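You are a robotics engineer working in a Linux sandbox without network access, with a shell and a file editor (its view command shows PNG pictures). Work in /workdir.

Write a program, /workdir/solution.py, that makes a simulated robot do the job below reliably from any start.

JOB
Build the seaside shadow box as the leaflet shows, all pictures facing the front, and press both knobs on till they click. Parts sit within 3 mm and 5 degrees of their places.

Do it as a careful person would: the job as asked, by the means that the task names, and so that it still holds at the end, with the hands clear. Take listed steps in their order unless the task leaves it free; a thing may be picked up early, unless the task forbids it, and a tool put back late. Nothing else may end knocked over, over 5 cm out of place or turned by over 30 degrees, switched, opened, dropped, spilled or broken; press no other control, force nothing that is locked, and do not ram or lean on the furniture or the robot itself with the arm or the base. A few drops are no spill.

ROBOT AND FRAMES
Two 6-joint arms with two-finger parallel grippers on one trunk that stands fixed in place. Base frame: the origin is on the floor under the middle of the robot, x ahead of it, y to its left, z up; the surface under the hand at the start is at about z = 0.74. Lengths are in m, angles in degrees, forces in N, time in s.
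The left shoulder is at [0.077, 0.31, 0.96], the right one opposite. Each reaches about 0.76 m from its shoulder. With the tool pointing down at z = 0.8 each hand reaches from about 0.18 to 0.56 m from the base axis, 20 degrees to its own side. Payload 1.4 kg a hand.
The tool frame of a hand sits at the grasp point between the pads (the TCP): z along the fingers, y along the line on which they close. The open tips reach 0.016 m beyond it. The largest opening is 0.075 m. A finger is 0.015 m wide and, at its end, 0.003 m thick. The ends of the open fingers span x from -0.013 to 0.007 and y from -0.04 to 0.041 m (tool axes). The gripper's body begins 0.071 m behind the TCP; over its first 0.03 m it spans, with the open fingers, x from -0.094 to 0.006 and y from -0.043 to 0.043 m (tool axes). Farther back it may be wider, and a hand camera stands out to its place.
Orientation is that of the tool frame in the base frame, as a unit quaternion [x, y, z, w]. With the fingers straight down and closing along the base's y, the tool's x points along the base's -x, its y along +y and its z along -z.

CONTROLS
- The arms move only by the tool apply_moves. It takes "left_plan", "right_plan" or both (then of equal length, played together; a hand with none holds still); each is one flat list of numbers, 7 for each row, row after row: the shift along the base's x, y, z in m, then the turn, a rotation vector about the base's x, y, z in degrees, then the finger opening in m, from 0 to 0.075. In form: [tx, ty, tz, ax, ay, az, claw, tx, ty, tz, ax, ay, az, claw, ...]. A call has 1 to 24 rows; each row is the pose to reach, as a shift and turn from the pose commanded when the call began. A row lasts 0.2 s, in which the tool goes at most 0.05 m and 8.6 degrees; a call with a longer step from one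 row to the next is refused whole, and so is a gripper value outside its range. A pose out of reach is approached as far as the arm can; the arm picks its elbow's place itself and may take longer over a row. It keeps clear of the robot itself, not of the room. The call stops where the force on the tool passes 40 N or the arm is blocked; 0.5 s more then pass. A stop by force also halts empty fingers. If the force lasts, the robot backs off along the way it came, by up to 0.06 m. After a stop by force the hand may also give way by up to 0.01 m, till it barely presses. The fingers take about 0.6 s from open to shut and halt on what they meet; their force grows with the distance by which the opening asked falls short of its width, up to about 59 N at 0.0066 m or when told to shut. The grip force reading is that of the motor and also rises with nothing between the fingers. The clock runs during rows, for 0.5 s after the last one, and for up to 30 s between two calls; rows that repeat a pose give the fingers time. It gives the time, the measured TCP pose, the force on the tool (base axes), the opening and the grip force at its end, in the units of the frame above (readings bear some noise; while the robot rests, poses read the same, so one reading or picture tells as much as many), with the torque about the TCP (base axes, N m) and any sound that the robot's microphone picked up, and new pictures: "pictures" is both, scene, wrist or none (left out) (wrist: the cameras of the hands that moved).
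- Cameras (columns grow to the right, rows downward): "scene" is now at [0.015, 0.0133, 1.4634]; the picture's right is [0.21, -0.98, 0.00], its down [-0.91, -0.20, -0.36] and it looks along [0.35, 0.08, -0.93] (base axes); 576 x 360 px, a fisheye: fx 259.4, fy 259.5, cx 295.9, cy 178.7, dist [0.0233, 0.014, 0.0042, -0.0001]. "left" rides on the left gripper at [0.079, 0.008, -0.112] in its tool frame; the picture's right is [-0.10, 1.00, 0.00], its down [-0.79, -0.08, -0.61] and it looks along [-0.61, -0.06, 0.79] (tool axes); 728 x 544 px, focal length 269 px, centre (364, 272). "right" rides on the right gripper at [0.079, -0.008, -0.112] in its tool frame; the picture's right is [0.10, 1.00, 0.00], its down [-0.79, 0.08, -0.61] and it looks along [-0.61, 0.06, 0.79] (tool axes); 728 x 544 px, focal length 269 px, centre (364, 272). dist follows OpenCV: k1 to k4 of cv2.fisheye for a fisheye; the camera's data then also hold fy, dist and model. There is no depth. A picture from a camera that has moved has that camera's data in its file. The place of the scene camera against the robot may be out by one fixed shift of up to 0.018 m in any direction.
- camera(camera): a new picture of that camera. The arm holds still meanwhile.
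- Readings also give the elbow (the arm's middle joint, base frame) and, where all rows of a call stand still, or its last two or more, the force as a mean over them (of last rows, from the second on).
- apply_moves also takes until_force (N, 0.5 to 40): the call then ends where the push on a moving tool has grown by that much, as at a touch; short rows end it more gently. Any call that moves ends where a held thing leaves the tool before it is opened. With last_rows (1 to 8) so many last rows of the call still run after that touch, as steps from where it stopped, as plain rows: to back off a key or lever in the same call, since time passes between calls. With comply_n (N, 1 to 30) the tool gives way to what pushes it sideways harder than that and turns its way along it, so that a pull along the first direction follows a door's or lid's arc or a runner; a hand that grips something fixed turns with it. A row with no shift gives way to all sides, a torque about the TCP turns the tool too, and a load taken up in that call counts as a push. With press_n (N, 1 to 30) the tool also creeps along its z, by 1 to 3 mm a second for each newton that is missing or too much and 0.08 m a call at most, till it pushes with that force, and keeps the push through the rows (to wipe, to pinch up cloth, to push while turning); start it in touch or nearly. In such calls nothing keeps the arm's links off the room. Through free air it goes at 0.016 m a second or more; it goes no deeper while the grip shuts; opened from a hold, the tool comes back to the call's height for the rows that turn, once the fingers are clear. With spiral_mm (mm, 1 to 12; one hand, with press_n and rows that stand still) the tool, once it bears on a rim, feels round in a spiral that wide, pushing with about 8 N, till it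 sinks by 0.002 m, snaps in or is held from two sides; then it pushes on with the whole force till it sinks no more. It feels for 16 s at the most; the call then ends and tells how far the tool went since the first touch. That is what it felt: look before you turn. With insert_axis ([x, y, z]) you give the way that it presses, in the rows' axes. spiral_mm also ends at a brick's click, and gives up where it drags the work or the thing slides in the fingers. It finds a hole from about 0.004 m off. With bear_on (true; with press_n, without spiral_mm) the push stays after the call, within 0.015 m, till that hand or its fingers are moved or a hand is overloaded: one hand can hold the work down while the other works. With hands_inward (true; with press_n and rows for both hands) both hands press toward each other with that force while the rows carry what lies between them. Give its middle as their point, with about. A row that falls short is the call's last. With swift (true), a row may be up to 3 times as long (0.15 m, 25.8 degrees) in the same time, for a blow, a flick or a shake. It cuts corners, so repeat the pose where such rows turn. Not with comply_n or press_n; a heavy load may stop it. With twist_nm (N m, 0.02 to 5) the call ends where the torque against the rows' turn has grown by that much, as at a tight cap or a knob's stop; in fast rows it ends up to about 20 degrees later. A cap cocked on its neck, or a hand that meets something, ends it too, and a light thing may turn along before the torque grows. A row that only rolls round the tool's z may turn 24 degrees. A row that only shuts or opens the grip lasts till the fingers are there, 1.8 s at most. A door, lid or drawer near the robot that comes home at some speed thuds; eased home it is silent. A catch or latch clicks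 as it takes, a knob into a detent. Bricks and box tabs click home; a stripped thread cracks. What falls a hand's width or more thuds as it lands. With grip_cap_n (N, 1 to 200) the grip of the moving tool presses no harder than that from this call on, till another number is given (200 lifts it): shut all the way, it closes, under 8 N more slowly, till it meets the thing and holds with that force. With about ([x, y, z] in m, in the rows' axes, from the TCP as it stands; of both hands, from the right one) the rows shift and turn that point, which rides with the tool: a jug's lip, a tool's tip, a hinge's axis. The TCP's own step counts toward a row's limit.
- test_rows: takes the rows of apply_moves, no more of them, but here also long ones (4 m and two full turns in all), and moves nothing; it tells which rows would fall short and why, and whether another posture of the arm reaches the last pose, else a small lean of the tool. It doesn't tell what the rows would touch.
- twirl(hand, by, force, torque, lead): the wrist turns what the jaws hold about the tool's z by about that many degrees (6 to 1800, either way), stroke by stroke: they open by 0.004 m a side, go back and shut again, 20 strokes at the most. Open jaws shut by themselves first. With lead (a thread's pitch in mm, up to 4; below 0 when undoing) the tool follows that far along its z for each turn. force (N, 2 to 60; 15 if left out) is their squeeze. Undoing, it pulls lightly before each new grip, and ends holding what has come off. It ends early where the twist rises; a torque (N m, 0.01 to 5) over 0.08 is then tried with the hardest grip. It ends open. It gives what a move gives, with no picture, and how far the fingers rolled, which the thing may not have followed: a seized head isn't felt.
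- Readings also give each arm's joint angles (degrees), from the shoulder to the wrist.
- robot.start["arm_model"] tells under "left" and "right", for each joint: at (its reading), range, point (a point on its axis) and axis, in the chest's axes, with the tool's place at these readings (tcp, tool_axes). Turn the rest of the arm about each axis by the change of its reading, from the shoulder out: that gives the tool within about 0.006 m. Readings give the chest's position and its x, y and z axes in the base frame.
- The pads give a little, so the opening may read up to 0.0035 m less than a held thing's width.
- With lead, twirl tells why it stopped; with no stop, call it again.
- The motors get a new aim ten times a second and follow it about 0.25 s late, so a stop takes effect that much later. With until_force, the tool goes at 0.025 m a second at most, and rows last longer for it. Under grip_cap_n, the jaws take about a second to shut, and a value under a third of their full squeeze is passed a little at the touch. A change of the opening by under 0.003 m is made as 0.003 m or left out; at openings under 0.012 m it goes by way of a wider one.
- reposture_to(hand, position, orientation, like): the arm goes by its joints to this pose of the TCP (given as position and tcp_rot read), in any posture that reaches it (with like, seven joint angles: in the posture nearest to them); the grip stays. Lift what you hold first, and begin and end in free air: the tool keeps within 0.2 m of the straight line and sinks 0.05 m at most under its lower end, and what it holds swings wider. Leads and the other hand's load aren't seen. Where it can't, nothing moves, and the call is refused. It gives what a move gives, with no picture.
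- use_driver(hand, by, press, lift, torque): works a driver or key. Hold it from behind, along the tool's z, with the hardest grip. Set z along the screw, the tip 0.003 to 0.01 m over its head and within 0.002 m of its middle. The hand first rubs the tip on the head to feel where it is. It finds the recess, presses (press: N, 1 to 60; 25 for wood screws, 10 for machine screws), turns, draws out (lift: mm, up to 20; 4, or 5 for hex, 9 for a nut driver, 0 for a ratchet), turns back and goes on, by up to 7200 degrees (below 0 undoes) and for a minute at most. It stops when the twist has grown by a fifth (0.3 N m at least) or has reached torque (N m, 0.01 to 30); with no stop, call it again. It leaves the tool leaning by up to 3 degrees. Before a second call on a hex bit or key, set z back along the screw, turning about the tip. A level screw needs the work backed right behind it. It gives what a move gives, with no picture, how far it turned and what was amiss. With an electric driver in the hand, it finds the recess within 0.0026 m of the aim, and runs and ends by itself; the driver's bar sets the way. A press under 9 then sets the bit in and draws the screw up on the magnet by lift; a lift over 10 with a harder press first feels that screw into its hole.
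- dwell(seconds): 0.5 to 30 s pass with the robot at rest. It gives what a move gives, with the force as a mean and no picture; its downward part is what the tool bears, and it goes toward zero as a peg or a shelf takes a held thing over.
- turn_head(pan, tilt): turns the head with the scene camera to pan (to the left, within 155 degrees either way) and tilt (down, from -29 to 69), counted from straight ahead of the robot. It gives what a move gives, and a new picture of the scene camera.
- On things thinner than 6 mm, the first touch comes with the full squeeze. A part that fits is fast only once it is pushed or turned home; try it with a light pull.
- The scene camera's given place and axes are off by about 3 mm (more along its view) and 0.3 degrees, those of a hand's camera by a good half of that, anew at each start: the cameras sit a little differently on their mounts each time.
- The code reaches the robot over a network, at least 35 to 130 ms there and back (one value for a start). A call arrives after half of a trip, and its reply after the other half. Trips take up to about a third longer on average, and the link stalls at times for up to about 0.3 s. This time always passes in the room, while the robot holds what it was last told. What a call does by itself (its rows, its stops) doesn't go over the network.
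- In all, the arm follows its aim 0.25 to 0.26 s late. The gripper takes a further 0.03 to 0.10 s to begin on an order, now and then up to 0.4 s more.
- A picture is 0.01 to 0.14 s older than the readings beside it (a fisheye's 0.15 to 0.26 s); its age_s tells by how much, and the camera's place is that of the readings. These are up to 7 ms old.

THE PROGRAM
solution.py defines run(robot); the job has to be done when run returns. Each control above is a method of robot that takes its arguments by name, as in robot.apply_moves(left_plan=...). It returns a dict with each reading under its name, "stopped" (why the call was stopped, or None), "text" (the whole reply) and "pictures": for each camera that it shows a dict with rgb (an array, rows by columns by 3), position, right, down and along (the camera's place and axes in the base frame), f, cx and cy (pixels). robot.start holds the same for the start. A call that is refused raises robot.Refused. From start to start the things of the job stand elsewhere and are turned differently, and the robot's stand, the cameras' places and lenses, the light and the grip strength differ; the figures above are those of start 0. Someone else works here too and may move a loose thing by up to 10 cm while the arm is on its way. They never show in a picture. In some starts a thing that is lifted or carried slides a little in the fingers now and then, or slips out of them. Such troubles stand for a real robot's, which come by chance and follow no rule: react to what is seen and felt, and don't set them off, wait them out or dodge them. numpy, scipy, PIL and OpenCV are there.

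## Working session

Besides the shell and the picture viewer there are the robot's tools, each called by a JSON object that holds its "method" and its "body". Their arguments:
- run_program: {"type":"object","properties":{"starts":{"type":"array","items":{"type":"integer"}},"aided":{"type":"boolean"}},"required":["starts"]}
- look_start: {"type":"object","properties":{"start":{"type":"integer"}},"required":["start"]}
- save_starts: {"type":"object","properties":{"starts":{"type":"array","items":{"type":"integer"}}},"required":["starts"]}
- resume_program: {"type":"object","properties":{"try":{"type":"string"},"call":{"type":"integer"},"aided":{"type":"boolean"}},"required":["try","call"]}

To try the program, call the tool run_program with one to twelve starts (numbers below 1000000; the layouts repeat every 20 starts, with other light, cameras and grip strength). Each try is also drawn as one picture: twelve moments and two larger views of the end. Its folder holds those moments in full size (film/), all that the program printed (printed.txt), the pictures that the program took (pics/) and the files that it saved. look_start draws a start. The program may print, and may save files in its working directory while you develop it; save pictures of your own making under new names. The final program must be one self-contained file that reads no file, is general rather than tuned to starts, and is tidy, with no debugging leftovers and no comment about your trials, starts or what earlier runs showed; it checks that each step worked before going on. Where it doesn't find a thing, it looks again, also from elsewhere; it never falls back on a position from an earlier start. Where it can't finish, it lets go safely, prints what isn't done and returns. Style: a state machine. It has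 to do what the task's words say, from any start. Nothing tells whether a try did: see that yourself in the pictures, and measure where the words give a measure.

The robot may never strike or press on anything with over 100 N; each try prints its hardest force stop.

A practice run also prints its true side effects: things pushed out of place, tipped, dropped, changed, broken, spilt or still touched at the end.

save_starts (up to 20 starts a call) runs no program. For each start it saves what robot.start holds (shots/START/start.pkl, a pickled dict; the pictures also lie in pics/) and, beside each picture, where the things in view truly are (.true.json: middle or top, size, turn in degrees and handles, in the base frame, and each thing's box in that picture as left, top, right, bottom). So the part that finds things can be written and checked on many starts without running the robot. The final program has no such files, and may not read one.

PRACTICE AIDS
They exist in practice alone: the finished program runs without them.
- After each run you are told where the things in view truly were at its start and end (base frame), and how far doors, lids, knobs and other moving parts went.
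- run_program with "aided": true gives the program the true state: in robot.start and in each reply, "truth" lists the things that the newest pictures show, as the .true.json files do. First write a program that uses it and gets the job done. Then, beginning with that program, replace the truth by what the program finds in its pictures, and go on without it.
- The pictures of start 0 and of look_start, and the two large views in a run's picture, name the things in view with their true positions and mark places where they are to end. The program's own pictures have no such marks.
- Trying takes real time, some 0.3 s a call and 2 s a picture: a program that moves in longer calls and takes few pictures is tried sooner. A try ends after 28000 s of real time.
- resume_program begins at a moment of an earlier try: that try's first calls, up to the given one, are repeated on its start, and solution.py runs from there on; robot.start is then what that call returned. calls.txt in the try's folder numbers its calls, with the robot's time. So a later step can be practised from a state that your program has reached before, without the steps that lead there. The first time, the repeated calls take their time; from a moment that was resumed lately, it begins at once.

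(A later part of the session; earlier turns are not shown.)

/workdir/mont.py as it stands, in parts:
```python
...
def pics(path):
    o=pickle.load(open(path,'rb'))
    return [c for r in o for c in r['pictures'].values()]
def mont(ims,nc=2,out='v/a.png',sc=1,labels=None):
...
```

```bash
cd /workdir; cat lib0.py; cat dev/e5.py; cat tab.txt | head -120; ls runs/007_start0 runs/007_start0/*/ | head -60
```

```text
import numpy as np, cv2, pickle
from scipy.spatial.transform import Rotation as Rot
def rz(a): return Rot.from_euler('z',a,degrees=True).as_matrix()
def ry(a): return Rot.from_euler('y',a,degrees=True).as_matrix()
def rx(a): return Rot.from_euler('x',a,degrees=True).as_matrix()
DOWN=np.diag([-1.,1,-1])
class Arm:
    def __init__(s,robot,side):
        s.r=robot;s.side=side;s.last=robot.start
        s.p,s.R=s.read();s.w=robot.start[side+'_width']
    def read(s,rep=None):
        rep=rep or s.last
        return np.array(rep[s.side+'_position']),Rot.from_quat(rep[s.side+'_tcp_rot']).as_matrix()
    def go(s,p=None,R=None,w=None,step=0.04,astep=8,hold=0,pictures=None,**kw):
        p=s.p if p is None else np.array(p,float);R=s.R if R is None else R;w=s.w if w is None else w
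        rv=Rot.from_matrix(R@s.R.T).as_rotvec(degrees=True);d=p-s.p
        n=max(1,int(np.ceil(max(np.linalg.norm(d)/step,np.linalg.norm(rv)/astep))))
        fr=list(np.arange(1,n+1)/n)+[1.]*hold
        f0=0
        while fr:
            c,fr=fr[:24],fr[24:]
            plan=[]
            for f in c: plan+=list(d*(f-f0))+list(rv*(f-f0))+[w]
            f0=c[-1]
            k=dict(kw)
            if pictures and not fr:k['pictures']=pictures
            s.last=s.r.apply_moves(**{s.side+'_plan':[float(x) for x in plan]},**k)
            if s.last['stopped']:
                print('STOP',s.last['stopped']);s.p,s.R=s.read();s.w=w;return s.last
        s.p,s.R,s.w=p,R,w
        return s.last
def save(name,obj): pickle.dump(obj,open(name,'wb'))
class Kin:
    def __init__(s,start,side):
        m=start['arm_model'][side];k=[0,1,3,4,5,6]
        s.k=k
        s.at=np.array(m['at'])[k];s.rng=np.array(m['range'])[k]
        s.pt=np.array(m['point'])[k]+start['chest position'];s.ax=np.array(m['axis'])[k]
        s.ax/=np.linalg.norm(s.ax,axis=1)[:,None]
        s.p0=np.array(m['tcp'])+start['chest position'];s.R0=Rot.from_matrix(np.array(m['tool_axes']).T).as_matrix()
    def fk(s,q,jac=False):
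        R=np.eye(3);t=np.zeros(3);A=[];P=[]
        for i in range(6):
            A.append(R@s.ax[i]);P.append(R@s.pt[i]+t)
            Ri=cv2.Rodrigues(s.ax[i]*np.radians(q[i]-s.at[i]))[0]
            t=R@(s.pt[i]-Ri@s.pt[i])+t;R=R@Ri
        p=R@s.p0+t;Rt=R@s.R0
        if not jac:return p,Rt
        A=np.array(A);P=np.array(P)
        return p,Rt,np.vstack([np.cross(A,p-P).T,A.T])
    def ik(s,p,R,q=None,margin=0):
        q=s.at.copy() if q is None else np.array(q,float)
        for it in range(60):
            pp,RR,J=s.fk(q,True)
            e=np.r_[p-pp,0.2*cv2.Rodrigues(R@RR.T)[0].ravel()];J=J*np.array([1,1,1,.2,.2,.2])[:,None]
            if np.linalg.norm(e)<1e-5:break
            dq=np.degrees(J.T@np.linalg.solve(J@J.T+1e-5*np.eye(6),e))
            dq*=min(1,25/np.abs(dq).max())
            q=np.clip(q+dq,s.rng[:,0]+margin,s.rng[:,1]-margin)
        return q,np.linalg.norm(e)
def rays(c,uv):
    uv=np.atleast_2d(np.array(uv,float))
    x=(uv[:,0]-c['cx'])/c['f'];y=(uv[:,1]-c['cy'])/c.get('fy',c['f'])
    if c.get('model')=='fisheye':
        td=np.hypot(x,y)+1e-12;t=td.copy();k=c['dist']
        for _ in range(8): t=td/(1+k[0]*t**2+k[1]*t**4+k[2]*t**6+k[3]*t**8)
        d=np.c_[x/td*np.sin(t),y/td*np.sin(t),np.cos(t)]
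    else: d=np.c_[x,y,np.ones_like(x)]
    return d@np.array([c['right'],c['down'],c['along']])
def onz(c,uv,z):
    d=rays(c,uv);return c['position']+d*((z-c['position'][2])/d[:,2])[:,None]
def proj(c,P):
    Q=(np.atleast_2d(P)-c['position'])@np.array([c['right'],c['down'],c['along']]).T
    if c.get('model')=='fisheye':
        r=np.hypot(Q[:,0],Q[:,1])+1e-12;t=np.arctan2(r,Q[:,2]);k=c['dist']
        s=t*(1+k[0]*t**2+k[1]*t**4+k[2]*t**6+k[3]*t**8)/r
    else: s=1/Q[:,2]
    return np.c_[c['cx']+c['f']*Q[:,0]*s,c['cy']+c.get('fy',c['f'])*Q[:,1]*s]
def find(rep,name):
    t=[t for t in rep['truth']['things'] if t['name']==name] if isinstance(rep['truth'],dict) else [t for t in rep['truth'] if t['name']==name]
    return t
def run(robot):
    R=Arm(robot,'right');L=Arm(robot,'left');KR=Kin(robot.start,'right');KL=Kin(robot.start,'left')
    out=[];log=[]
    def note(A,K,tag):
        rep=A.last;s=A.side
        log.append((tag,s,A.p.copy(),A.R.copy(),A.read(),rep[s+'_contact_force'],rep[s+'_wrist_torque'],rep.get(s+'_mean force')))
        print(tag,np.round((A.read()[0]-A.p)*1000,1),rep[s+'_contact_force'],rep[s+'_wrist_torque'],rep[s+'_width'],rep[s+'_grip_force'])
    b=find(robot.start,'shadow box frame')[0];c=np.array(b['centre']);yaw=b['yaw']
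    posts=[np.r_[c[:2],0]+rz(yaw)@np.array([sx*0.08,sy*0.054,0]) for sx in(-1,1) for sy in(-1,1)]
    p=min(posts,key=lambda p:np.hypot(p[0]-0.06,p[1]+0.3));print(p)
    g=(yaw+45)%90-45-0
    G=rz(g)@DOWN
    R.go(p+[0,0,0.92],G,w=0.045);out.append(R.go(p+[0,0,0.83],hold=3,pictures='wrist'));note(R,KR,'at post')
    out.append(R.go(w=0.0,hold=4,pictures='wrist'));note(R,KR,'shut')
    c0=np.r_[c[:2],0];c1=c0+[0.0,0.06,0]
    for k in range(1,7):
        a=k*10;cc=c0+(c1-c0)*k/6
        R.go(cc+rz(a)@(p-c0)+[0,0,0.828],rz(a)@G,step=0.01,astep=4,hold=1);note(R,KR,'drag%d'%k)
    out.append(R.go(w=0.045,hold=3,pictures='both'));print(find(R.last,'shadow box frame'),'wanted',c1,yaw+60)
    R.go(R.p+[0,0,0.1]);R.go([0.28,-0.25,0.95],rz(30)@DOWN)
    bd=find(robot.start,'cutout board')[0];B=rz(bd['yaw']);bc=np.r_[bd['centre'][:2],0]
    e=bc+B@np.array([0.165,-0.08,0])
    L.go(e+[0,0,0.92],rz(-90)@DOWN,w=0.0);L.go(e+[0,0,0.775],hold=3);note(L,KL,'above table')
    for k in range(9):
        L.go(e+[0,0,0.765-0.008*k],hold=3);note(L,KL,'press%d'%k)
    L.go(e+[0,0,0.79],hold=2);L.go(e+[0,0,0.755],hold=3);note(L,KL,'low')
    for k in range(1,9):
        L.go(e+[0,0.006*k,0.755],hold=2);note(L,KL,'push%d'%k)
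    L.go(e+[0,0,0.76]);L.go(e+[0,0,0.9],w=0.024)
    t=find(robot.start,'pier cutout')[0];pc=np.r_[t['centre'][:2],0]
    out.append(L.go(pc+[0,0,0.85],rz(t['yaw'])@DOWN,hold=3,pictures='both'))
    t=find(L.last,'pier cutout')[0];pc=np.r_[t['centre'][:2],0]+rz(t['yaw'])@np.array([-0.012,0,0]);print(t)
    L.go(pc+[0,0,0.85]);out.append(L.go(pc+[0,0,0.805],hold=3,pictures='wrist'));note(L,KL,'at pier')
    out.append(L.go(w=0,hold=4,pictures='wrist'));note(L,KL,'shut')
    out.append(L.go(pc+[0,0,0.92],step=0.01,hold=2,pictures='both'));note(L,KL,'lifted');print(find(L.last,'pier cutout'))
    out.append(L.go([0.33,0.03,0.92],hold=2,pictures='both'));out.append(robot.camera(camera='right'));print(find(L.last,'pier cutout'));print(L.last['text'])
    save('out.pkl',out);save('log.pkl',log)
== 0 [12.3, 68.8] [0.2691, 0.452, 1.0143] [0.2844, -0.1711, 1.0145]
   beach hut cutout     [0.274, 0.159, 0.77] [0.06, 0.004, 0.045] -92.0 0 [0.747, 0.792] 
   big wheel cutout     [0.391, 0.225, 0.791] [0.058, 0.004, 0.087] -92.0 0 [0.747, 0.834] 
   boat cutout          [0.329, 0.157, 0.778] [0.044, 0.004, 0.062] -92.0 0 [0.747, 0.809] 
   clear pane           [0.446, -0.368, 0.792] [0.152, 0.004, 0.09] -91.0 0 [0.747, 0.837] 
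   corner knob          [0.301, -0.481, 0.756] [0.018, 0.018, 0.017] 65.0 0 [0.747, 0.764] 
   corner knob          [0.463, -0.497, 0.756] [0.018, 0.018, 0.017] 167.0 0 [0.747, 0.764] 
   cutout board         [0.382, 0.241, 0.75] [0.28, 0.28, 0.02] -92.0 0 [0.74, 0.759] 
   lighthouse cutout    [0.389, 0.145, 0.791] [0.036, 0.004, 0.087] -92.0 0 [0.747, 0.834] 
   pier cutout          [0.394, 0.315, 0.778] [0.068, 0.004, 0.061] -92.0 0 [0.747, 0.808] 
   shadow box frame     [0.357, -0.117, 0.8] [0.176, 0.124, 0.12] 119.0 0 [0.74, 0.859] 
   sky panel            [0.501, -0.369, 0.792] [0.152, 0.004, 0.09] -91.0 0 [0.747, 0.837] 
   striped side panel   [0.465, 0.172, 0.792] [0.1, 0.004, 0.09] -92.0 0 [0.747, 0.837] 
   striped side panel   [0.468, 0.304, 0.792] [0.1, 0.004, 0.09] -92.0 0 [0.747, 0.837] 
   surf cutout          [0.278, 0.306, 0.76] [0.128, 0.004, 0.025] -92.0 0 [0.747, 0.772] 
   top frame            [0.303, -0.344, 0.77] [0.176, 0.124, 0.028] 141.0 8 [0.742, 0.797] 
   wave cutout          [0.333, 0.304, 0.765] [0.132, 0.004, 0.036] -92.0 0 [0.747, 0.783] 
== 1 [-32.0, 54.0] [0.2822, 0.435, 1.0111] [0.2872, -0.1702, 1.0179]
   beach hut cutout     [0.384, 0.091, 0.77] [0.06, 0.004, 0.045] -92.0 0 [0.747, 0.792] 
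   big wheel cutout     [0.502, 0.158, 0.791] [0.058, 0.004, 0.087] -92.0 0 [0.747, 0.834] 
   boat cutout          [0.439, 0.09, 0.778] [0.044, 0.004, 0.062] -92.0 0 [0.747, 0.809] 
   clear pane           [0.539, -0.402, 0.792] [0.152, 0.004, 0.09] -83.0 0 [0.747, 0.837] 
   corner knob          [0.411, -0.553, 0.756] [0.018, 0.018, 0.017] -83.0 0 [0.747, 0.764] 
   corner knob          [0.459, -0.538, 0.756] [0.018, 0.018, 0.017] 110.0 0 [0.747, 0.764] 
   lighthouse cutout    [0.499, 0.078, 0.791] [0.036, 0.004, 0.087] -92.0 0 [0.747, 0.834] 
   panel board          [0.483, -0.439, 0.75] [0.28, 0.28, 0.02] -83.0 0 [0.74, 0.759] 
   pier cutout          [0.504, 0.248, 0.778] [0.068, 0.004, 0.061] -92.0 0 [0.747, 0.808] 
   shadow box frame     [0.527, -0.14, 0.8] [0.176, 0.124, 0.12] -23.0 0 [0.74, 0.859] 
   sky panel            [0.594, -0.396, 0.792] [0.152, 0.004, 0.09] -83.0 0 [0.747, 0.837] 
   striped side panel   [0.575, 0.104, 0.792] [0.1, 0.004, 0.09] -92.0 0 [0.747, 0.837] 
   striped side panel   [0.579, 0.236, 0.792] [0.1, 0.004, 0.09] -92.0 0 [0.747, 0.837] 
   surf cutout          [0.389, 0.238, 0.76] [0.128, 0.004, 0.025] -92.0 0 [0.747, 0.772] 
   top frame            [0.409, -0.392, 0.769] [0.176, 0.124, 0.028] -29.0 6 [0.745, 0.794] 
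   wave cutout          [0.444, 0.237, 0.765] [0.132, 0.004, 0.036] -92.0 0 [0.747, 0.783] 
== 2 [6.2, 54.2] [0.3077, 0.1344, 0.971] [0.332, -0.2128, 0.9953]
   beach hut cutout     [0.236, 0.1, 0.77] [0.06, 0.004, 0.045] -88.0 0 [0.747, 0.792] 
   big wheel cutout     [0.349, 0.174, 0.791] [0.058, 0.004, 0.087] -88.0 0 [0.747, 0.834] 
   boat cutout          [0.291, 0.102, 0.778] [0.044, 0.004, 0.062] -88.0 0 [0.747, 0.809] 
   clear pane           [0.401, -0.39, 0.792] [0.152, 0.004, 0.09] -92.0 0 [0.747, 0.837] 
   corner knob          [0.309, -0.524, 0.756] [0.018, 0.018, 0.017] -21.0 0 [0.747, 0.764] 
   corner knob          [0.417, -0.527, 0.756] [0.018, 0.018, 0.017] -94.0 0 [0.747, 0.764] 
   cutout board         [0.338, 0.188, 0.75] [0.28, 0.28, 0.02] -88.0 0 [0.74, 0.759] 
   lighthouse cutout    [0.351, 0.094, 0.791] [0.036, 0.004, 0.087] -88.0 0 [0.747, 0.834] 
   pier cutout          [0.346, 0.264, 0.778] [0.068, 0.004, 0.061] -88.0 0 [0.747, 0.808] 
   shadow box frame     [0.378, -0.082, 0.8] [0.176, 0.124, 0.12] -69.0 0 [0.74, 0.859] 
   sky panel            [0.456, -0.392, 0.792] [0.152, 0.004, 0.09] -92.0 0 [0.747, 0.837] 
   striped side panel   [0.421, 0.257, 0.792] [0.1, 0.004, 0.09] -88.0 0 [0.747, 0.837] 
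   striped side panel   [0.425, 0.125, 0.792] [0.1, 0.004, 0.09] -88.0 0 [0.747, 0.837] 
   surf cutout          [0.231, 0.247, 0.76] [0.128, 0.004, 0.025] -88.0 0 [0.747, 0.772] 
   top frame            [0.294, -0.301, 0.761] [0.176, 0.124, 0.028] -179.0 0 [0.747, 0.775] 
   wave cutout          [0.286, 0.249, 0.765] [0.132, 0.004, 0.036] -88.0 0 [0.747, 0.783] 
== 3 [-22.1, 40.7] [0.2818, 0.4345, 1.0164] [0.2402, -0.4922, 1.0148]
   beach hut cutout     [0.295, 0.104, 0.77] [0.06, 0.004, 0.045] -89.0 0 [0.747, 0.792] 
   big wheel cutout     [0.409, 0.176, 0.791] [0.058, 0.004, 0.087] -89.0 0 [0.747, 0.834] 
   boat cutout          [0.35, 0.105, 0.778] [0.044, 0.004, 0.062] -89.0 0 [0.747, 0.809] 
   clear pane           [0.419, -0.413, 0.792] [0.152, 0.004, 0.09] -92.0 0 [0.747, 0.837] 
   corner knob          [0.297, -0.55, 0.756] [0.018, 0.018, 0.017] 101.0 0 [0.747, 0.764] 
   corner knob          [0.349, -0.563, 0.756] [0.018, 0.018, 0.017] 125.0 0 [0.747, 0.764] 
   lighthouse cutout    [0.41, 0.096, 0.791] [0.036, 0.004, 0.087] -89.0 0 [0.747, 0.834] 
   panel board          [0.358, -0.441, 0.75] [0.28, 0.28, 0.02] -92.0 0 [0.74, 0.759] 
   pier cutout          [0.407, 0.266, 0.778] [0.068, 0.004, 0.061] -89.0 0 [0.747, 0.808] 
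   shadow box frame     [0.444, -0.122, 0.8] [0.176, 0.124, 0.12] -64.0 0 [0.74, 0.859] 
   sky panel            [0.474, -0.415, 0.792] [0.152, 0.004, 0.09] -92.0 0 [0.747, 0.837] 
   striped side panel   [0.482, 0.259, 0.792] [0.1, 0.004, 0.09] -89.0 0 [0.747, 0.837] 
   striped side panel   [0.485, 0.127, 0.792] [0.1, 0.004, 0.09] -89.0 0 [0.747, 0.837] 
   surf cutout          [0.292, 0.251, 0.76] [0.128, 0.004, 0.025] -89.0 0 [0.747, 0.772] 
   top frame            [0.26, -0.4, 0.768] [0.176, 0.124, 0.028] -23.0 7 [0.741, 0.795] 
   wave cutout          [0.347, 0.252, 0.765] [0.132, 0.004, 0.036] -89.0 0 [0.747, 0.783] 
== 4 [11.8, 61.2] [0.2015, 0.5182, 0.9714] [0.2682, -0.0512, 1.0025]
   beach hut cutout     [0.341, 0.266, 0.77] [0.06, 0.004, 0.045] -91.0 0 [0.747, 0.792] 
   big wheel cutout     [0.458, 0.333, 0.791] [0.058, 0.004, 0.087] -91.0 0 [0.747, 0.834] 
   boat cutout          [0.396, 0.265, 0.778] [0.044, 0.004, 0.062] -91.0 0 [0.747, 0.809] 
   clear pane           [0.465, -0.201, 0.792] [0.152, 0.004, 0.09] -91.0 0 [0.747, 0.837] 
   corner knob          [0.318, -0.333, 0.756] [0.018, 0.018, 0.017] -91.0 0 [0.747, 0.764] 
   corner knob          [0.383, -0.335, 0.756] [0.018, 0.018, 0.017] -91.0 0 [0.747, 0.764] 
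   lighthouse cutout    [0.456, 0.253, 0.791] [0.036, 0.004, 0.087] -91.0 0 [0.747, 0.834] 
   panel board          [0.405, -0.23, 0.75] [0.28, 0.28, 0.02] -91.0 0 [0.74, 0.759] 
   pier cutout          [0.46, 0.423, 0.778] [0.068, 0.004, 0.061] -91.0 0 [0.747, 0.808] 
   shadow box frame     [0.462, 0.087, 0.8] [0.176, 0.124, 0.12] -83.0 0 [0.74, 0.859] 
   sky panel            [0.52, -0.203, 0.792] [0.152, 0.004, 0.09] -91.0 0 [0.747, 0.837] 
   striped side panel   [0.532, 0.281, 0.792] [0.1, 0.004, 0.09] -91.0 0 [0.747, 0.837] 
   striped side panel   [0.534, 0.413, 0.792] [0.1, 0.004, 0.09] -91.0 0 [0.747, 0.837] 
   surf cutout          [0.344, 0.413, 0.76] [0.128, 0.004, 0.025] -91.0 0 [0.747, 0.772] 
   top frame            [0.298, -0.136, 0.764] [0.176, 0.124, 0.028] -105.0 9 [0.74, 0.787] 
   wave cutout          [0.399, 0.412, 0.765] [0.132, 0.004, 0.036] -91.0 0 [0.747, 0.783] 
== 5 [-2.5, 68.8] [0.3033, 0.1361, 0.9712] [0.2514, -0.1034, 1.0171]
   beach hut cutout     [0.277, 0.169, 0.77] [0.06, 0.004, 0.045] -91.0 0 [0.747, 0.792] 
   big wheel cutout     [0.393, 0.238, 0.791] [0.058, 0.004, 0.087] -91.0 0 [0.747, 0.834] 
   boat cutout          [0.332, 0.168, 0.778] [0.044, 0.004, 0.062] -91.0 0 [0.747, 0.809] 
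   clear pane           [0.447, -0.288, 0.792] [0.152, 0.004, 0.09] -84.0 0 [0.747, 0.837] 
   corner knob          [0.305, -0.455, 0.756] [0.018, 0.018, 0.017] -33.0 0 [0.747, 0.764] 
   corner knob          [0.38, -0.431, 0.756] [0.018, 0.018, 0.017] -84.0 0 [0.747, 0.764] 
   cutout board         [0.383, 0.253, 0.75] [0.28, 0.28, 0.02] -91.0 0 [0.74, 0.759] 
   lighthouse cutout    [0.392, 0.158, 0.791] [0.036, 0.004, 0.087] -91.0 0 [0.747, 0.834] 
   pier cutout          [0.394, 0.328, 0.778] [0.068, 0.004, 0.061] -91.0 0 [0.747, 0.808] 
   shadow box frame     [0.423, -0.071, 0.8] [0.176, 0.124, 0.12] 174.0 0 [0.74, 0.859] 
   sky panel            [0.501, -0.283, 0.792] [0.152, 0.004, 0.09] -84.0 0 [0.747, 0.837] 
   striped side panel   [0.467, 0.186, 0.792] [0.1, 0.004, 0.09] -91.0 0 [0.747, 0.837] 
   striped side panel   [0.468, 0.318, 0.792] [0.1, 0.004, 0.09] -91.0 0 [0.747, 0.837] 
   surf cutout          [0.278, 0.316, 0.76] [0.128, 0.004, 0.025] -91.0 0 [0.747, 0.772] 
   top frame            [0.251, -0.322, 0.763] [0.176, 0.124, 0.028] 96.0 8 [0.74, 0.787] 
   wave cutout          [0.333, 0.315, 0.765] [0.132, 0.004, 0.036] -91.0 0 [0.747, 0.783] 
== 6 [-32.5, 67.5] [0.2859, 0.4212, 0.9691] [0.3116, -0.2421, 0.971]
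   beach hut cutout     [0.383, 0.057, 0.77] [0.06, 0.004, 0.045] -88.0 0 [0.747, 0.792] 
   big wheel cutout     [0.495, 0.131, 0.791] [0.058, 0.004, 0.087] -88.0 0 [0.747, 0.834] 
   boat cutout          [0.438, 0.059, 0.778] [0.044, 0.004, 0.062] -88.0 0 [0.747, 0.809] 
   clear pane           [0.529, -0.407, 0.792] [0.152, 0.004, 0.09] -88.0 0 [0.747, 0.837] 
   corner knob          [0.395, -0.567, 0.756] [0.018, 0.018, 0.017] 34.0 0 [0.747, 0.764] 
   corner knob          [0.437, -0.558, 0.756] [0.018, 0.018, 0.017] 23.0 0 [0.747, 0.764] 
   lighthouse cutout    [0.498, 0.051, 0.791] [0.036, 0.004, 0.087] -88.0 0 [0.747, 0.834] 
   panel board          [0.47, -0.439, 0.75] [0.28, 0.28, 0.02] -88.0 0 [0.74, 0.759] 
   pier cutout          [0.491, 0.221, 0.778] [0.068, 0.004, 0.061] -88.0 0 [0.747, 0.808] 
   shadow box frame     [0.512, -0.172, 0.8] [0.176, 0.124, 0.12] 33.0 0 [0.74, 0.859] 
   sky panel            [0.584, -0.405, 0.792] [0.152, 0.004, 0.09] -88.0 0 [0.747, 0.837] 
   striped side panel   [0.567, 0.215, 0.792] [0.1, 0.004, 0.09] -88.0 0 [0.747, 0.837] 
   striped side panel   [0.572, 0.083, 0.792] [0.1, 0.004, 0.09] -88.0 0 [0.747, 0.837] 
   surf cutout          [0.377, 0.203, 0.76] [0.128, 0.004, 0.025] -88.0 0 [0.747, 0.772] 
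   top frame            [0.38, -0.391, 0.766] [0.176, 0.124, 0.028] -177.0 4 [0.747, 0.785] 
   wave cutout          [0.432, 0.206, 0.765] [0.132, 0.004, 0.036] -88.0 0 [0.747, 0.783] 
== 7 [1.4, 55.2] [0.3043, 0.1315, 0.9709] [0.3161, -0.107, 0.9707]
runs/007_start0:
calls.txt
film
film.png
log.pkl
out.pkl
pics
printed.txt
solution.py

runs/007_start0/film/:
00_0s.png
01_5s.png
02_11s.png
03_22s.png
04_29s.png
05_35s.png
06_40s.png
07_47s.png
08_52s.png
09_62s.png
10_65s.png
11_65s.png

runs/007_start0/pics/:
000_left.json
000_left.png
000_right.json
000_right.png
000_scene.json
000_scene.png
002_right.json
002_right.png
003_right.json
003_right.png
012_right.json
012_right.png
012_scene.json
012_scene.png
044_left.json
044_left.png
044_scene.json
044_scene.png
046_left.json
046_left.png
047_left.json
047_left.png
048_left.json
048_left.png
048_scene.json
048_scene.png
049_left.json
049_left.png
049_scene.json
049_scene.png
050_right.json
050_right.png
```

View /workdir/start0/pics/000_scene.png

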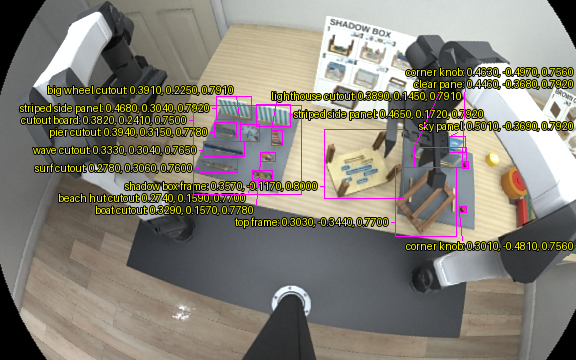

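```bash
cd /workdir; python3 -c "
from mont import *
P=pics('runs/007_start0/out.pkl');print(len(P),[c.get('model') for c in P])
W=[c for c in P if c.get('model')!='fisheye']
mont([c['rgb'][::-1,::-1] for c in W[2:8]],2)
import pickle
o=pickle.load(open('runs/007_start0/out.pkl','rb'))
r=o[-2]
print({k:(v if k not in('pictures','truth') else '..') for k,v in r.items()})
print(r['truth'])
print({k:v for k,v in r['pictures']['scene'].items() if k!='rgb'})
s=pickle.load(open('shots/0/start.pkl','rb'));print(s['arm_model'])
"; cat runs/007_start0/printed.txt | tail -40
```

```text
13 [None, None, 'fisheye', None, 'fisheye', None, None, None, 'fisheye', None, 'fisheye', None, None]
{'stopped': None, 'text': "time: 64.8\nleft_position: [0.3276, 0.0285, 0.924]\nleft_tcp_rot: [0.721, 0.693, -0.006, 0.003]\nleft_contact_force: [-2.3, 4.0, 0.3]\nleft_mean force: [-2.81, 2.98, -0.85]\nleft_wrist_torque: [-0.06, 0.02, -0.01]\nleft_width: 0.0032\nleft_grip_force: 59.4\nleft_joint angles: [49.6, 31.9, 0.0, 76.2, 71.5, 89.4, -42.7]\nleft_elbow: [0.1629, 0.178, 1.1839]\nright_position: [0.2818, -0.2469, 0.9481]\nright_tcp_rot: [-0.262, 0.965, 0.0, 0.001]\nright_contact_force: [-0.1, -0.4, -0.6]\nright_mean force: [0.14, -0.31, -0.13]\nright_wrist_torque: [0.01, 0.01, 0.01]\nright_width: 0.0447\nright_grip_force: 0.0\nright_joint angles: [16.2, 0.0, 0.0, 111.8, 68.0, 90.0, -14.2]\nright_elbow: [0.0792, -0.2941, 1.2241]\nleft joints allow a turn about the tool's z of: [70.0, -170.0]\nchest position: [0.0, -0.0002, 0.9601]\nchest axes: [[1.0, 0.0, 0.0], [0.0, 1.0, 0.0], [0.0, 0.0, 1.0]]\nhead pan, tilt: [12.3, 68.8]\nstops so far: 3, the hardest at 45 N", 'time': 64.8, 'left_position': [0.3276, 0.0285, 0.924], 'left_tcp_rot': [0.721, 0.693, -0.006, 0.003], 'left_contact_force': [-2.3, 4.0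, 0.3], 'left_mean force': [-2.81, 2.98, -0.85], 'left_wrist_torque': [-0.06, 0.02, -0.01], 'left_width': 0.0032, 'left_grip_force': 59.4, 'left_joint angles': [49.6, 31.9, 0.0, 76.2, 71.5, 89.4, -42.7], 'left_elbow': [0.1629, 0.178, 1.1839], 'right_position': [0.2818, -0.2469, 0.9481], 'right_tcp_rot': [-0.262, 0.965, 0.0, 0.001], 'right_contact_force': [-0.1, -0.4, -0.6], 'right_mean force': [0.14, -0.31, -0.13], 'right_wrist_torque': [0.01, 0.01, 0.01], 'right_width': 0.0447, 'right_grip_force': 0.0, 'right_joint angles': [16.2, 0.0, 0.0, 111.8, 68.0, 90.0, -14.2], 'right_elbow': [0.0792, -0.2941, 1.2241], "left joints allow a turn about the tool's z of": [70.0, -170.0], 'chest position': [0.0, -0.0002, 0.9601], 'chest axes': [[1.0, 0.0, 0.0], [0.0, 1.0, 0.0], [0.0, 0.0, 1.0]], 'head pan, tilt': [12.3, 68.8], 'stops so far': '3, the hardest at 45 N', 'truth': '..', 'pictures': '..'}
[{'name': 'shadow box frame', 'centre': [0.337, -0.021, 0.8], 'size': [0.176, 0.124, 0.12], 'yaw': -178.0, 'tilt': 0, 'foot_top_z': [0.74, 0.859]}, {'name': 'surf cutout', 'centre': [0.264, 0.332, 0.755], 'size': [0.128, 0.004, 0.025], 'yaw': -93.0, 'tilt': 119, 'foot_top_z': [0.747, 0.763]}, {'name': 'beach hut cutout', 'centre': [0.262, 0.183, 0.77], 'size': [0.06, 0.004, 0.045], 'yaw': -96.0, 'tilt': 0, 'foot_top_z': [0.747, 0.792]}, {'name': 'boat cutout', 'centre': [0.317, 0.178, 0.778], 'size': [0.044, 0.004, 0.062], 'yaw': -96.0, 'tilt': 0, 'foot_top_z': [0.747, 0.809]}, {'name': 'pier cutout', 'centre': [0.337, 0.023, 0.891], 'size': [0.068, 0.004, 0.061], 'yaw': -99.0, 'tilt': 0, 'foot_top_z': [0.861, 0.922]}, {'name': 'lighthouse cutout', 'centre': [0.375, 0.156, 0.792], 'size': [0.036, 0.004, 0.087], 'yaw': -96.0, 'tilt': 9, 'foot_top_z': [0.746, 0.838]}, {'name': 'big wheel cutout',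 'centre': [0.381, 0.205, 0.787], 'size': [0.058, 0.004, 0.087], 'yaw': -97.0, 'tilt': 57, 'foot_top_z': [0.739, 0.835]}, {'name': 'striped side panel', 'centre': [0.453, 0.183, 0.792], 'size': [0.1, 0.004, 0.09], 'yaw': -96.0, 'tilt': 0, 'foot_top_z': [0.747, 0.837]}, {'name': 'sky panel', 'centre': [0.501, -0.369, 0.792], 'size': [0.152, 0.004, 0.09], 'yaw': -91.0, 'tilt': 0, 'foot_top_z': [0.747, 0.837]}, {'name': 'clear pane', 'centre': [0.446, -0.368, 0.792], 'size': [0.152, 0.004, 0.09], 'yaw': -91.0, 'tilt': 0, 'foot_top_z': [0.747, 0.837]}, {'name': 'top frame', 'centre': [0.303, -0.344, 0.77], 'size': [0.176, 0.124, 0.028], 'yaw': 141.0, 'tilt': 8, 'foot_top_z': [0.742, 0.797]}, {'name': 'corner knob', 'centre': [0.301, -0.481, 0.756], 'size': [0.018, 0.018, 0.017], 'yaw': 65.0, 'tilt': 0, 'foot_top_z': [0.747, 0.764]}, {'name': 'corner knob', 'centre': [0.463, -0.497, 0.756], 'size': [0.018, 0.018, 0.017], 'yaw': 167.0, 'tilt': 0, 'foot_top_z': [0.747, 0.764]}, {'name': 'panel board', 'centre': [0.385, -0.396, 0.75], 'size': [0.28, 0.28, 0.02], 'yaw': -91.0, 'tilt': 0, 'foot_top_z': [0.74, 0.759]}, {'name': 'cutout board', 'centre': [0.375, 0.258, 0.75], 'size': [0.28, 0.28, 0.02], 'yaw': -96.0, 'tilt': 0, 'foot_top_z': [0.74, 0.759]}, {'name': 'shadow box leaflet', 'centre': [0.659, -0.145, 0.873], 'size': [0.42, 0.193, 0.265], 'yaw': -93.0, 'tilt': 0, 'foot_top_z': [0.74, 1.005]}]
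{'position': array([0.015 , 0.0133, 1.4634]), 'right': array([ 0.2124, -0.9772,  0.    ]), 'down': array([-0.9108, -0.1979, -0.3624]), 'along': array([ 0.3541,  0.077 , -0.932 ]), 'f': 259.4, 'cx': 295.9, 'cy': 178.7, 'fy': 259.5, 'dist': array([ 0.0233,  0.014 ,  0.0042, -0.0001]), 'model': 'fisheye', 'age_s': 0.184}
{'left': {'at': [-30.65, 5.14, 0.0, 91.42, 83.08, 90.54, -30.57], 'range': [[-148.0, 173.0], [-88.0, 118.0], [0.0, 0.0], [2.0, 175.0], [-88.0, 88.0], [2.0, 178.0], [-118.0, 118.0]], 'point': [[0.06, 0.3, -0.0409], [0.0772, 0.3102, 0.0], [0.0772, 0.3102, 0.0], [0.0976, 0.3222, 0.2629], [0.3129, 0.4498, 0.2946], [0.3472, 0.4702, 0.2208], [0.3133, 0.4505, 0.1853]], 'axis': [[0.0, 0.0, -1.0], [-0.5098, 0.8603, 0.0], [0.0, 0.0, 0.0], [-0.5098, 0.8603, 0.0], [-0.5098, 0.8603, 0.0], [0.8603, 0.5098, 0.0064], [-0.0006, -0.0114, 0.9999]], 'slides': [False, False, False, False, False, False, False], 'tcp': [0.2693, 0.4519, 0.0543], 'tool_axes': [[-1.0, -0.0013, -0.0007], [-0.0014, 0.9999, 0.0114], [0.0006, 0.0114, -0.9999]]}, 'right': {'at': [25.42, 6.49, 0.0, 90.04, 84.02, 89.6, 25.42], 'range': [[-148.0, 173.0], [-88.0, 118.0], [0.0, 0.0], [2.0, 175.0], [-88.0, 88.0], [2.0, 178.0], [-118.0, 118.0]], 'point': [[0.06, -0.3, -0.0409], [0.0781, -0.2914, 0.0], [0.0781, -0.2914, 0.0], [0.105, -0.2786, 0.2623], [0.331, -0.1712, 0.294], [0.366, -0.1545, 0.2197], [0.33, -0.1714, 0.1848]], 'axis': [[0.0, 0.0, 1.0], [-0.4292, 0.9032, 0.0], [0.0, 0.0, 0.0], [-0.4292, 0.9032, 0.0], [-0.4292, 0.9032, 0.0], [-0.9031, -0.4292, 0.0096], [-0.0117, 0.0022, -0.9999]], 'slides': [False, False, False, False, False, False, False], 'tcp': [0.2844, -0.1711, 0.0543], 'tool_axes': [[-0.9999, 0.0, 0.0117], [0.0, 1.0, 0.0022], [-0.0117, 0.0022, -0.9999]]}}
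STOP stopped in row 3 (left hand): the force on the tool passed its limit at 40 N (the readings are from after the stop); the commanded pose is now the measured one
low [0. 0. 0.] [-0.2, 0.4, 1.0] [0.03, 0.01, -0.01] 0.0 0.1
push1 [ 4.9 -9.9 12.9] [1.3, -1.7, 9.1] [-0.43, 0.38, 0.05] 0.0 0.1
push2 [  6.  -17.4  12.2] [0.5, -2.8, 8.1] [-0.15, 0.29, 0.08] 0.0 0.0
push3 [  6.2 -17.3  12.1] [0.3, -3.5, 8.4] [-0.29, 0.3, 0.04] 0.0 0.0
push4 [  6.4 -18.8  12.1] [1.0, -2.9, 9.1] [-0.28, 0.33, 0.05] 0.0 0.1
push5 [  6.5 -16.2  11.8] [-0.1, -1.7, 8.6] [-0.39, 0.3, 0.04] 0.0 0.0
push6 [  6.2 -15.4  11.2] [0.2, -1.0, 8.4] [-0.43, 0.28, 0.04] 0.0 0.1
push7 [  5.7 -12.7   9.6] [2.0, -1.0, 8.0] [-0.53, 0.33, -0.04] 0.0 0.1
push8 [  5.6 -11.8   8.3] [2.3, -0.9, 8.4] [-0.49, 0.38, 0.02] 0.0 0.2
{'name': 'pier cutout', 'centre': [0.394, 0.315, 0.778], 'size': [0.068, 0.004, 0.061], 'yaw': -92.0, 'tilt': 0, 'foot_top_z': [0.747, 0.808]}
at pier [2.8 0.7 7.3] [-0.9, 0.6, 1.5] [0.03, 0.05, 0.01] 0.024 0.0
shut [-2.6  0.8  4.8] [-2.2, -1.2, 2.6] [0.06, -0.02, 0.62] 0.0035 58.6
lifted [ -3.1  -2.4 -11.6] [0.5, 0.2, -2.4] [-0.06, -0.02, -0.01] 0.0032 59.0
[{'name': 'pier cutout', 'centre': [0.393, 0.313, 0.875], 'size': [0.068, 0.004, 0.061], 'yaw': -98.0, 'tilt': 4, 'foot_top_z': [0.844, 0.907]}]
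[{'name': 'pier cutout', 'centre': [0.337, 0.023, 0.891], 'size': [0.068, 0.004, 0.061], 'yaw': -99.0, 'tilt': 0, 'foot_top_z': [0.861, 0.922]}]
time: 64.8
left_position: [0.3276, 0.0285, 0.924]
left_tcp_rot: [0.721, 0.693, -0.006, 0.003]
left_contact_force: [-2.3, 4.0, 0.3]
left_mean force: [-2.81, 2.98, -0.85]
left_wrist_torque: [-0.06, 0.02, -0.01]
left_width: 0.0032
left_grip_force: 59.4
left_joint angles: [49.6, 31.9, 0.0, 76.2, 71.5, 89.4, -42.7]
left_elbow: [0.1629, 0.178, 1.1839]
right_position: [0.2818, -0.2469, 0.9481]
right_tcp_rot: [-0.262, 0.965, 0.0, 0.001]
right_contact_force: [-0.1, -0.4, -0.6]
right_mean force: [0.14, -0.31, -0.13]
right_wrist_torque: [0.01, 0.01, 0.01]
right_width: 0.0447
right_grip_force: 0.0
right_joint angles: [16.2, 0.0, 0.0, 111.8, 68.0, 90.0, -14.2]
right_elbow: [0.0792, -0.2941, 1.2241]
left joints allow a turn about the tool's z of: [70.0, -170.0]
chest position: [0.0, -0.0002, 0.9601]
chest axes: [[1.0, 0.0, 0.0], [0.0, 1.0, 0.0], [0.0, 0.0, 1.0]]
head pan, tilt: [12.3, 68.8]
stops so far: 3, the hardest at 45 N
```

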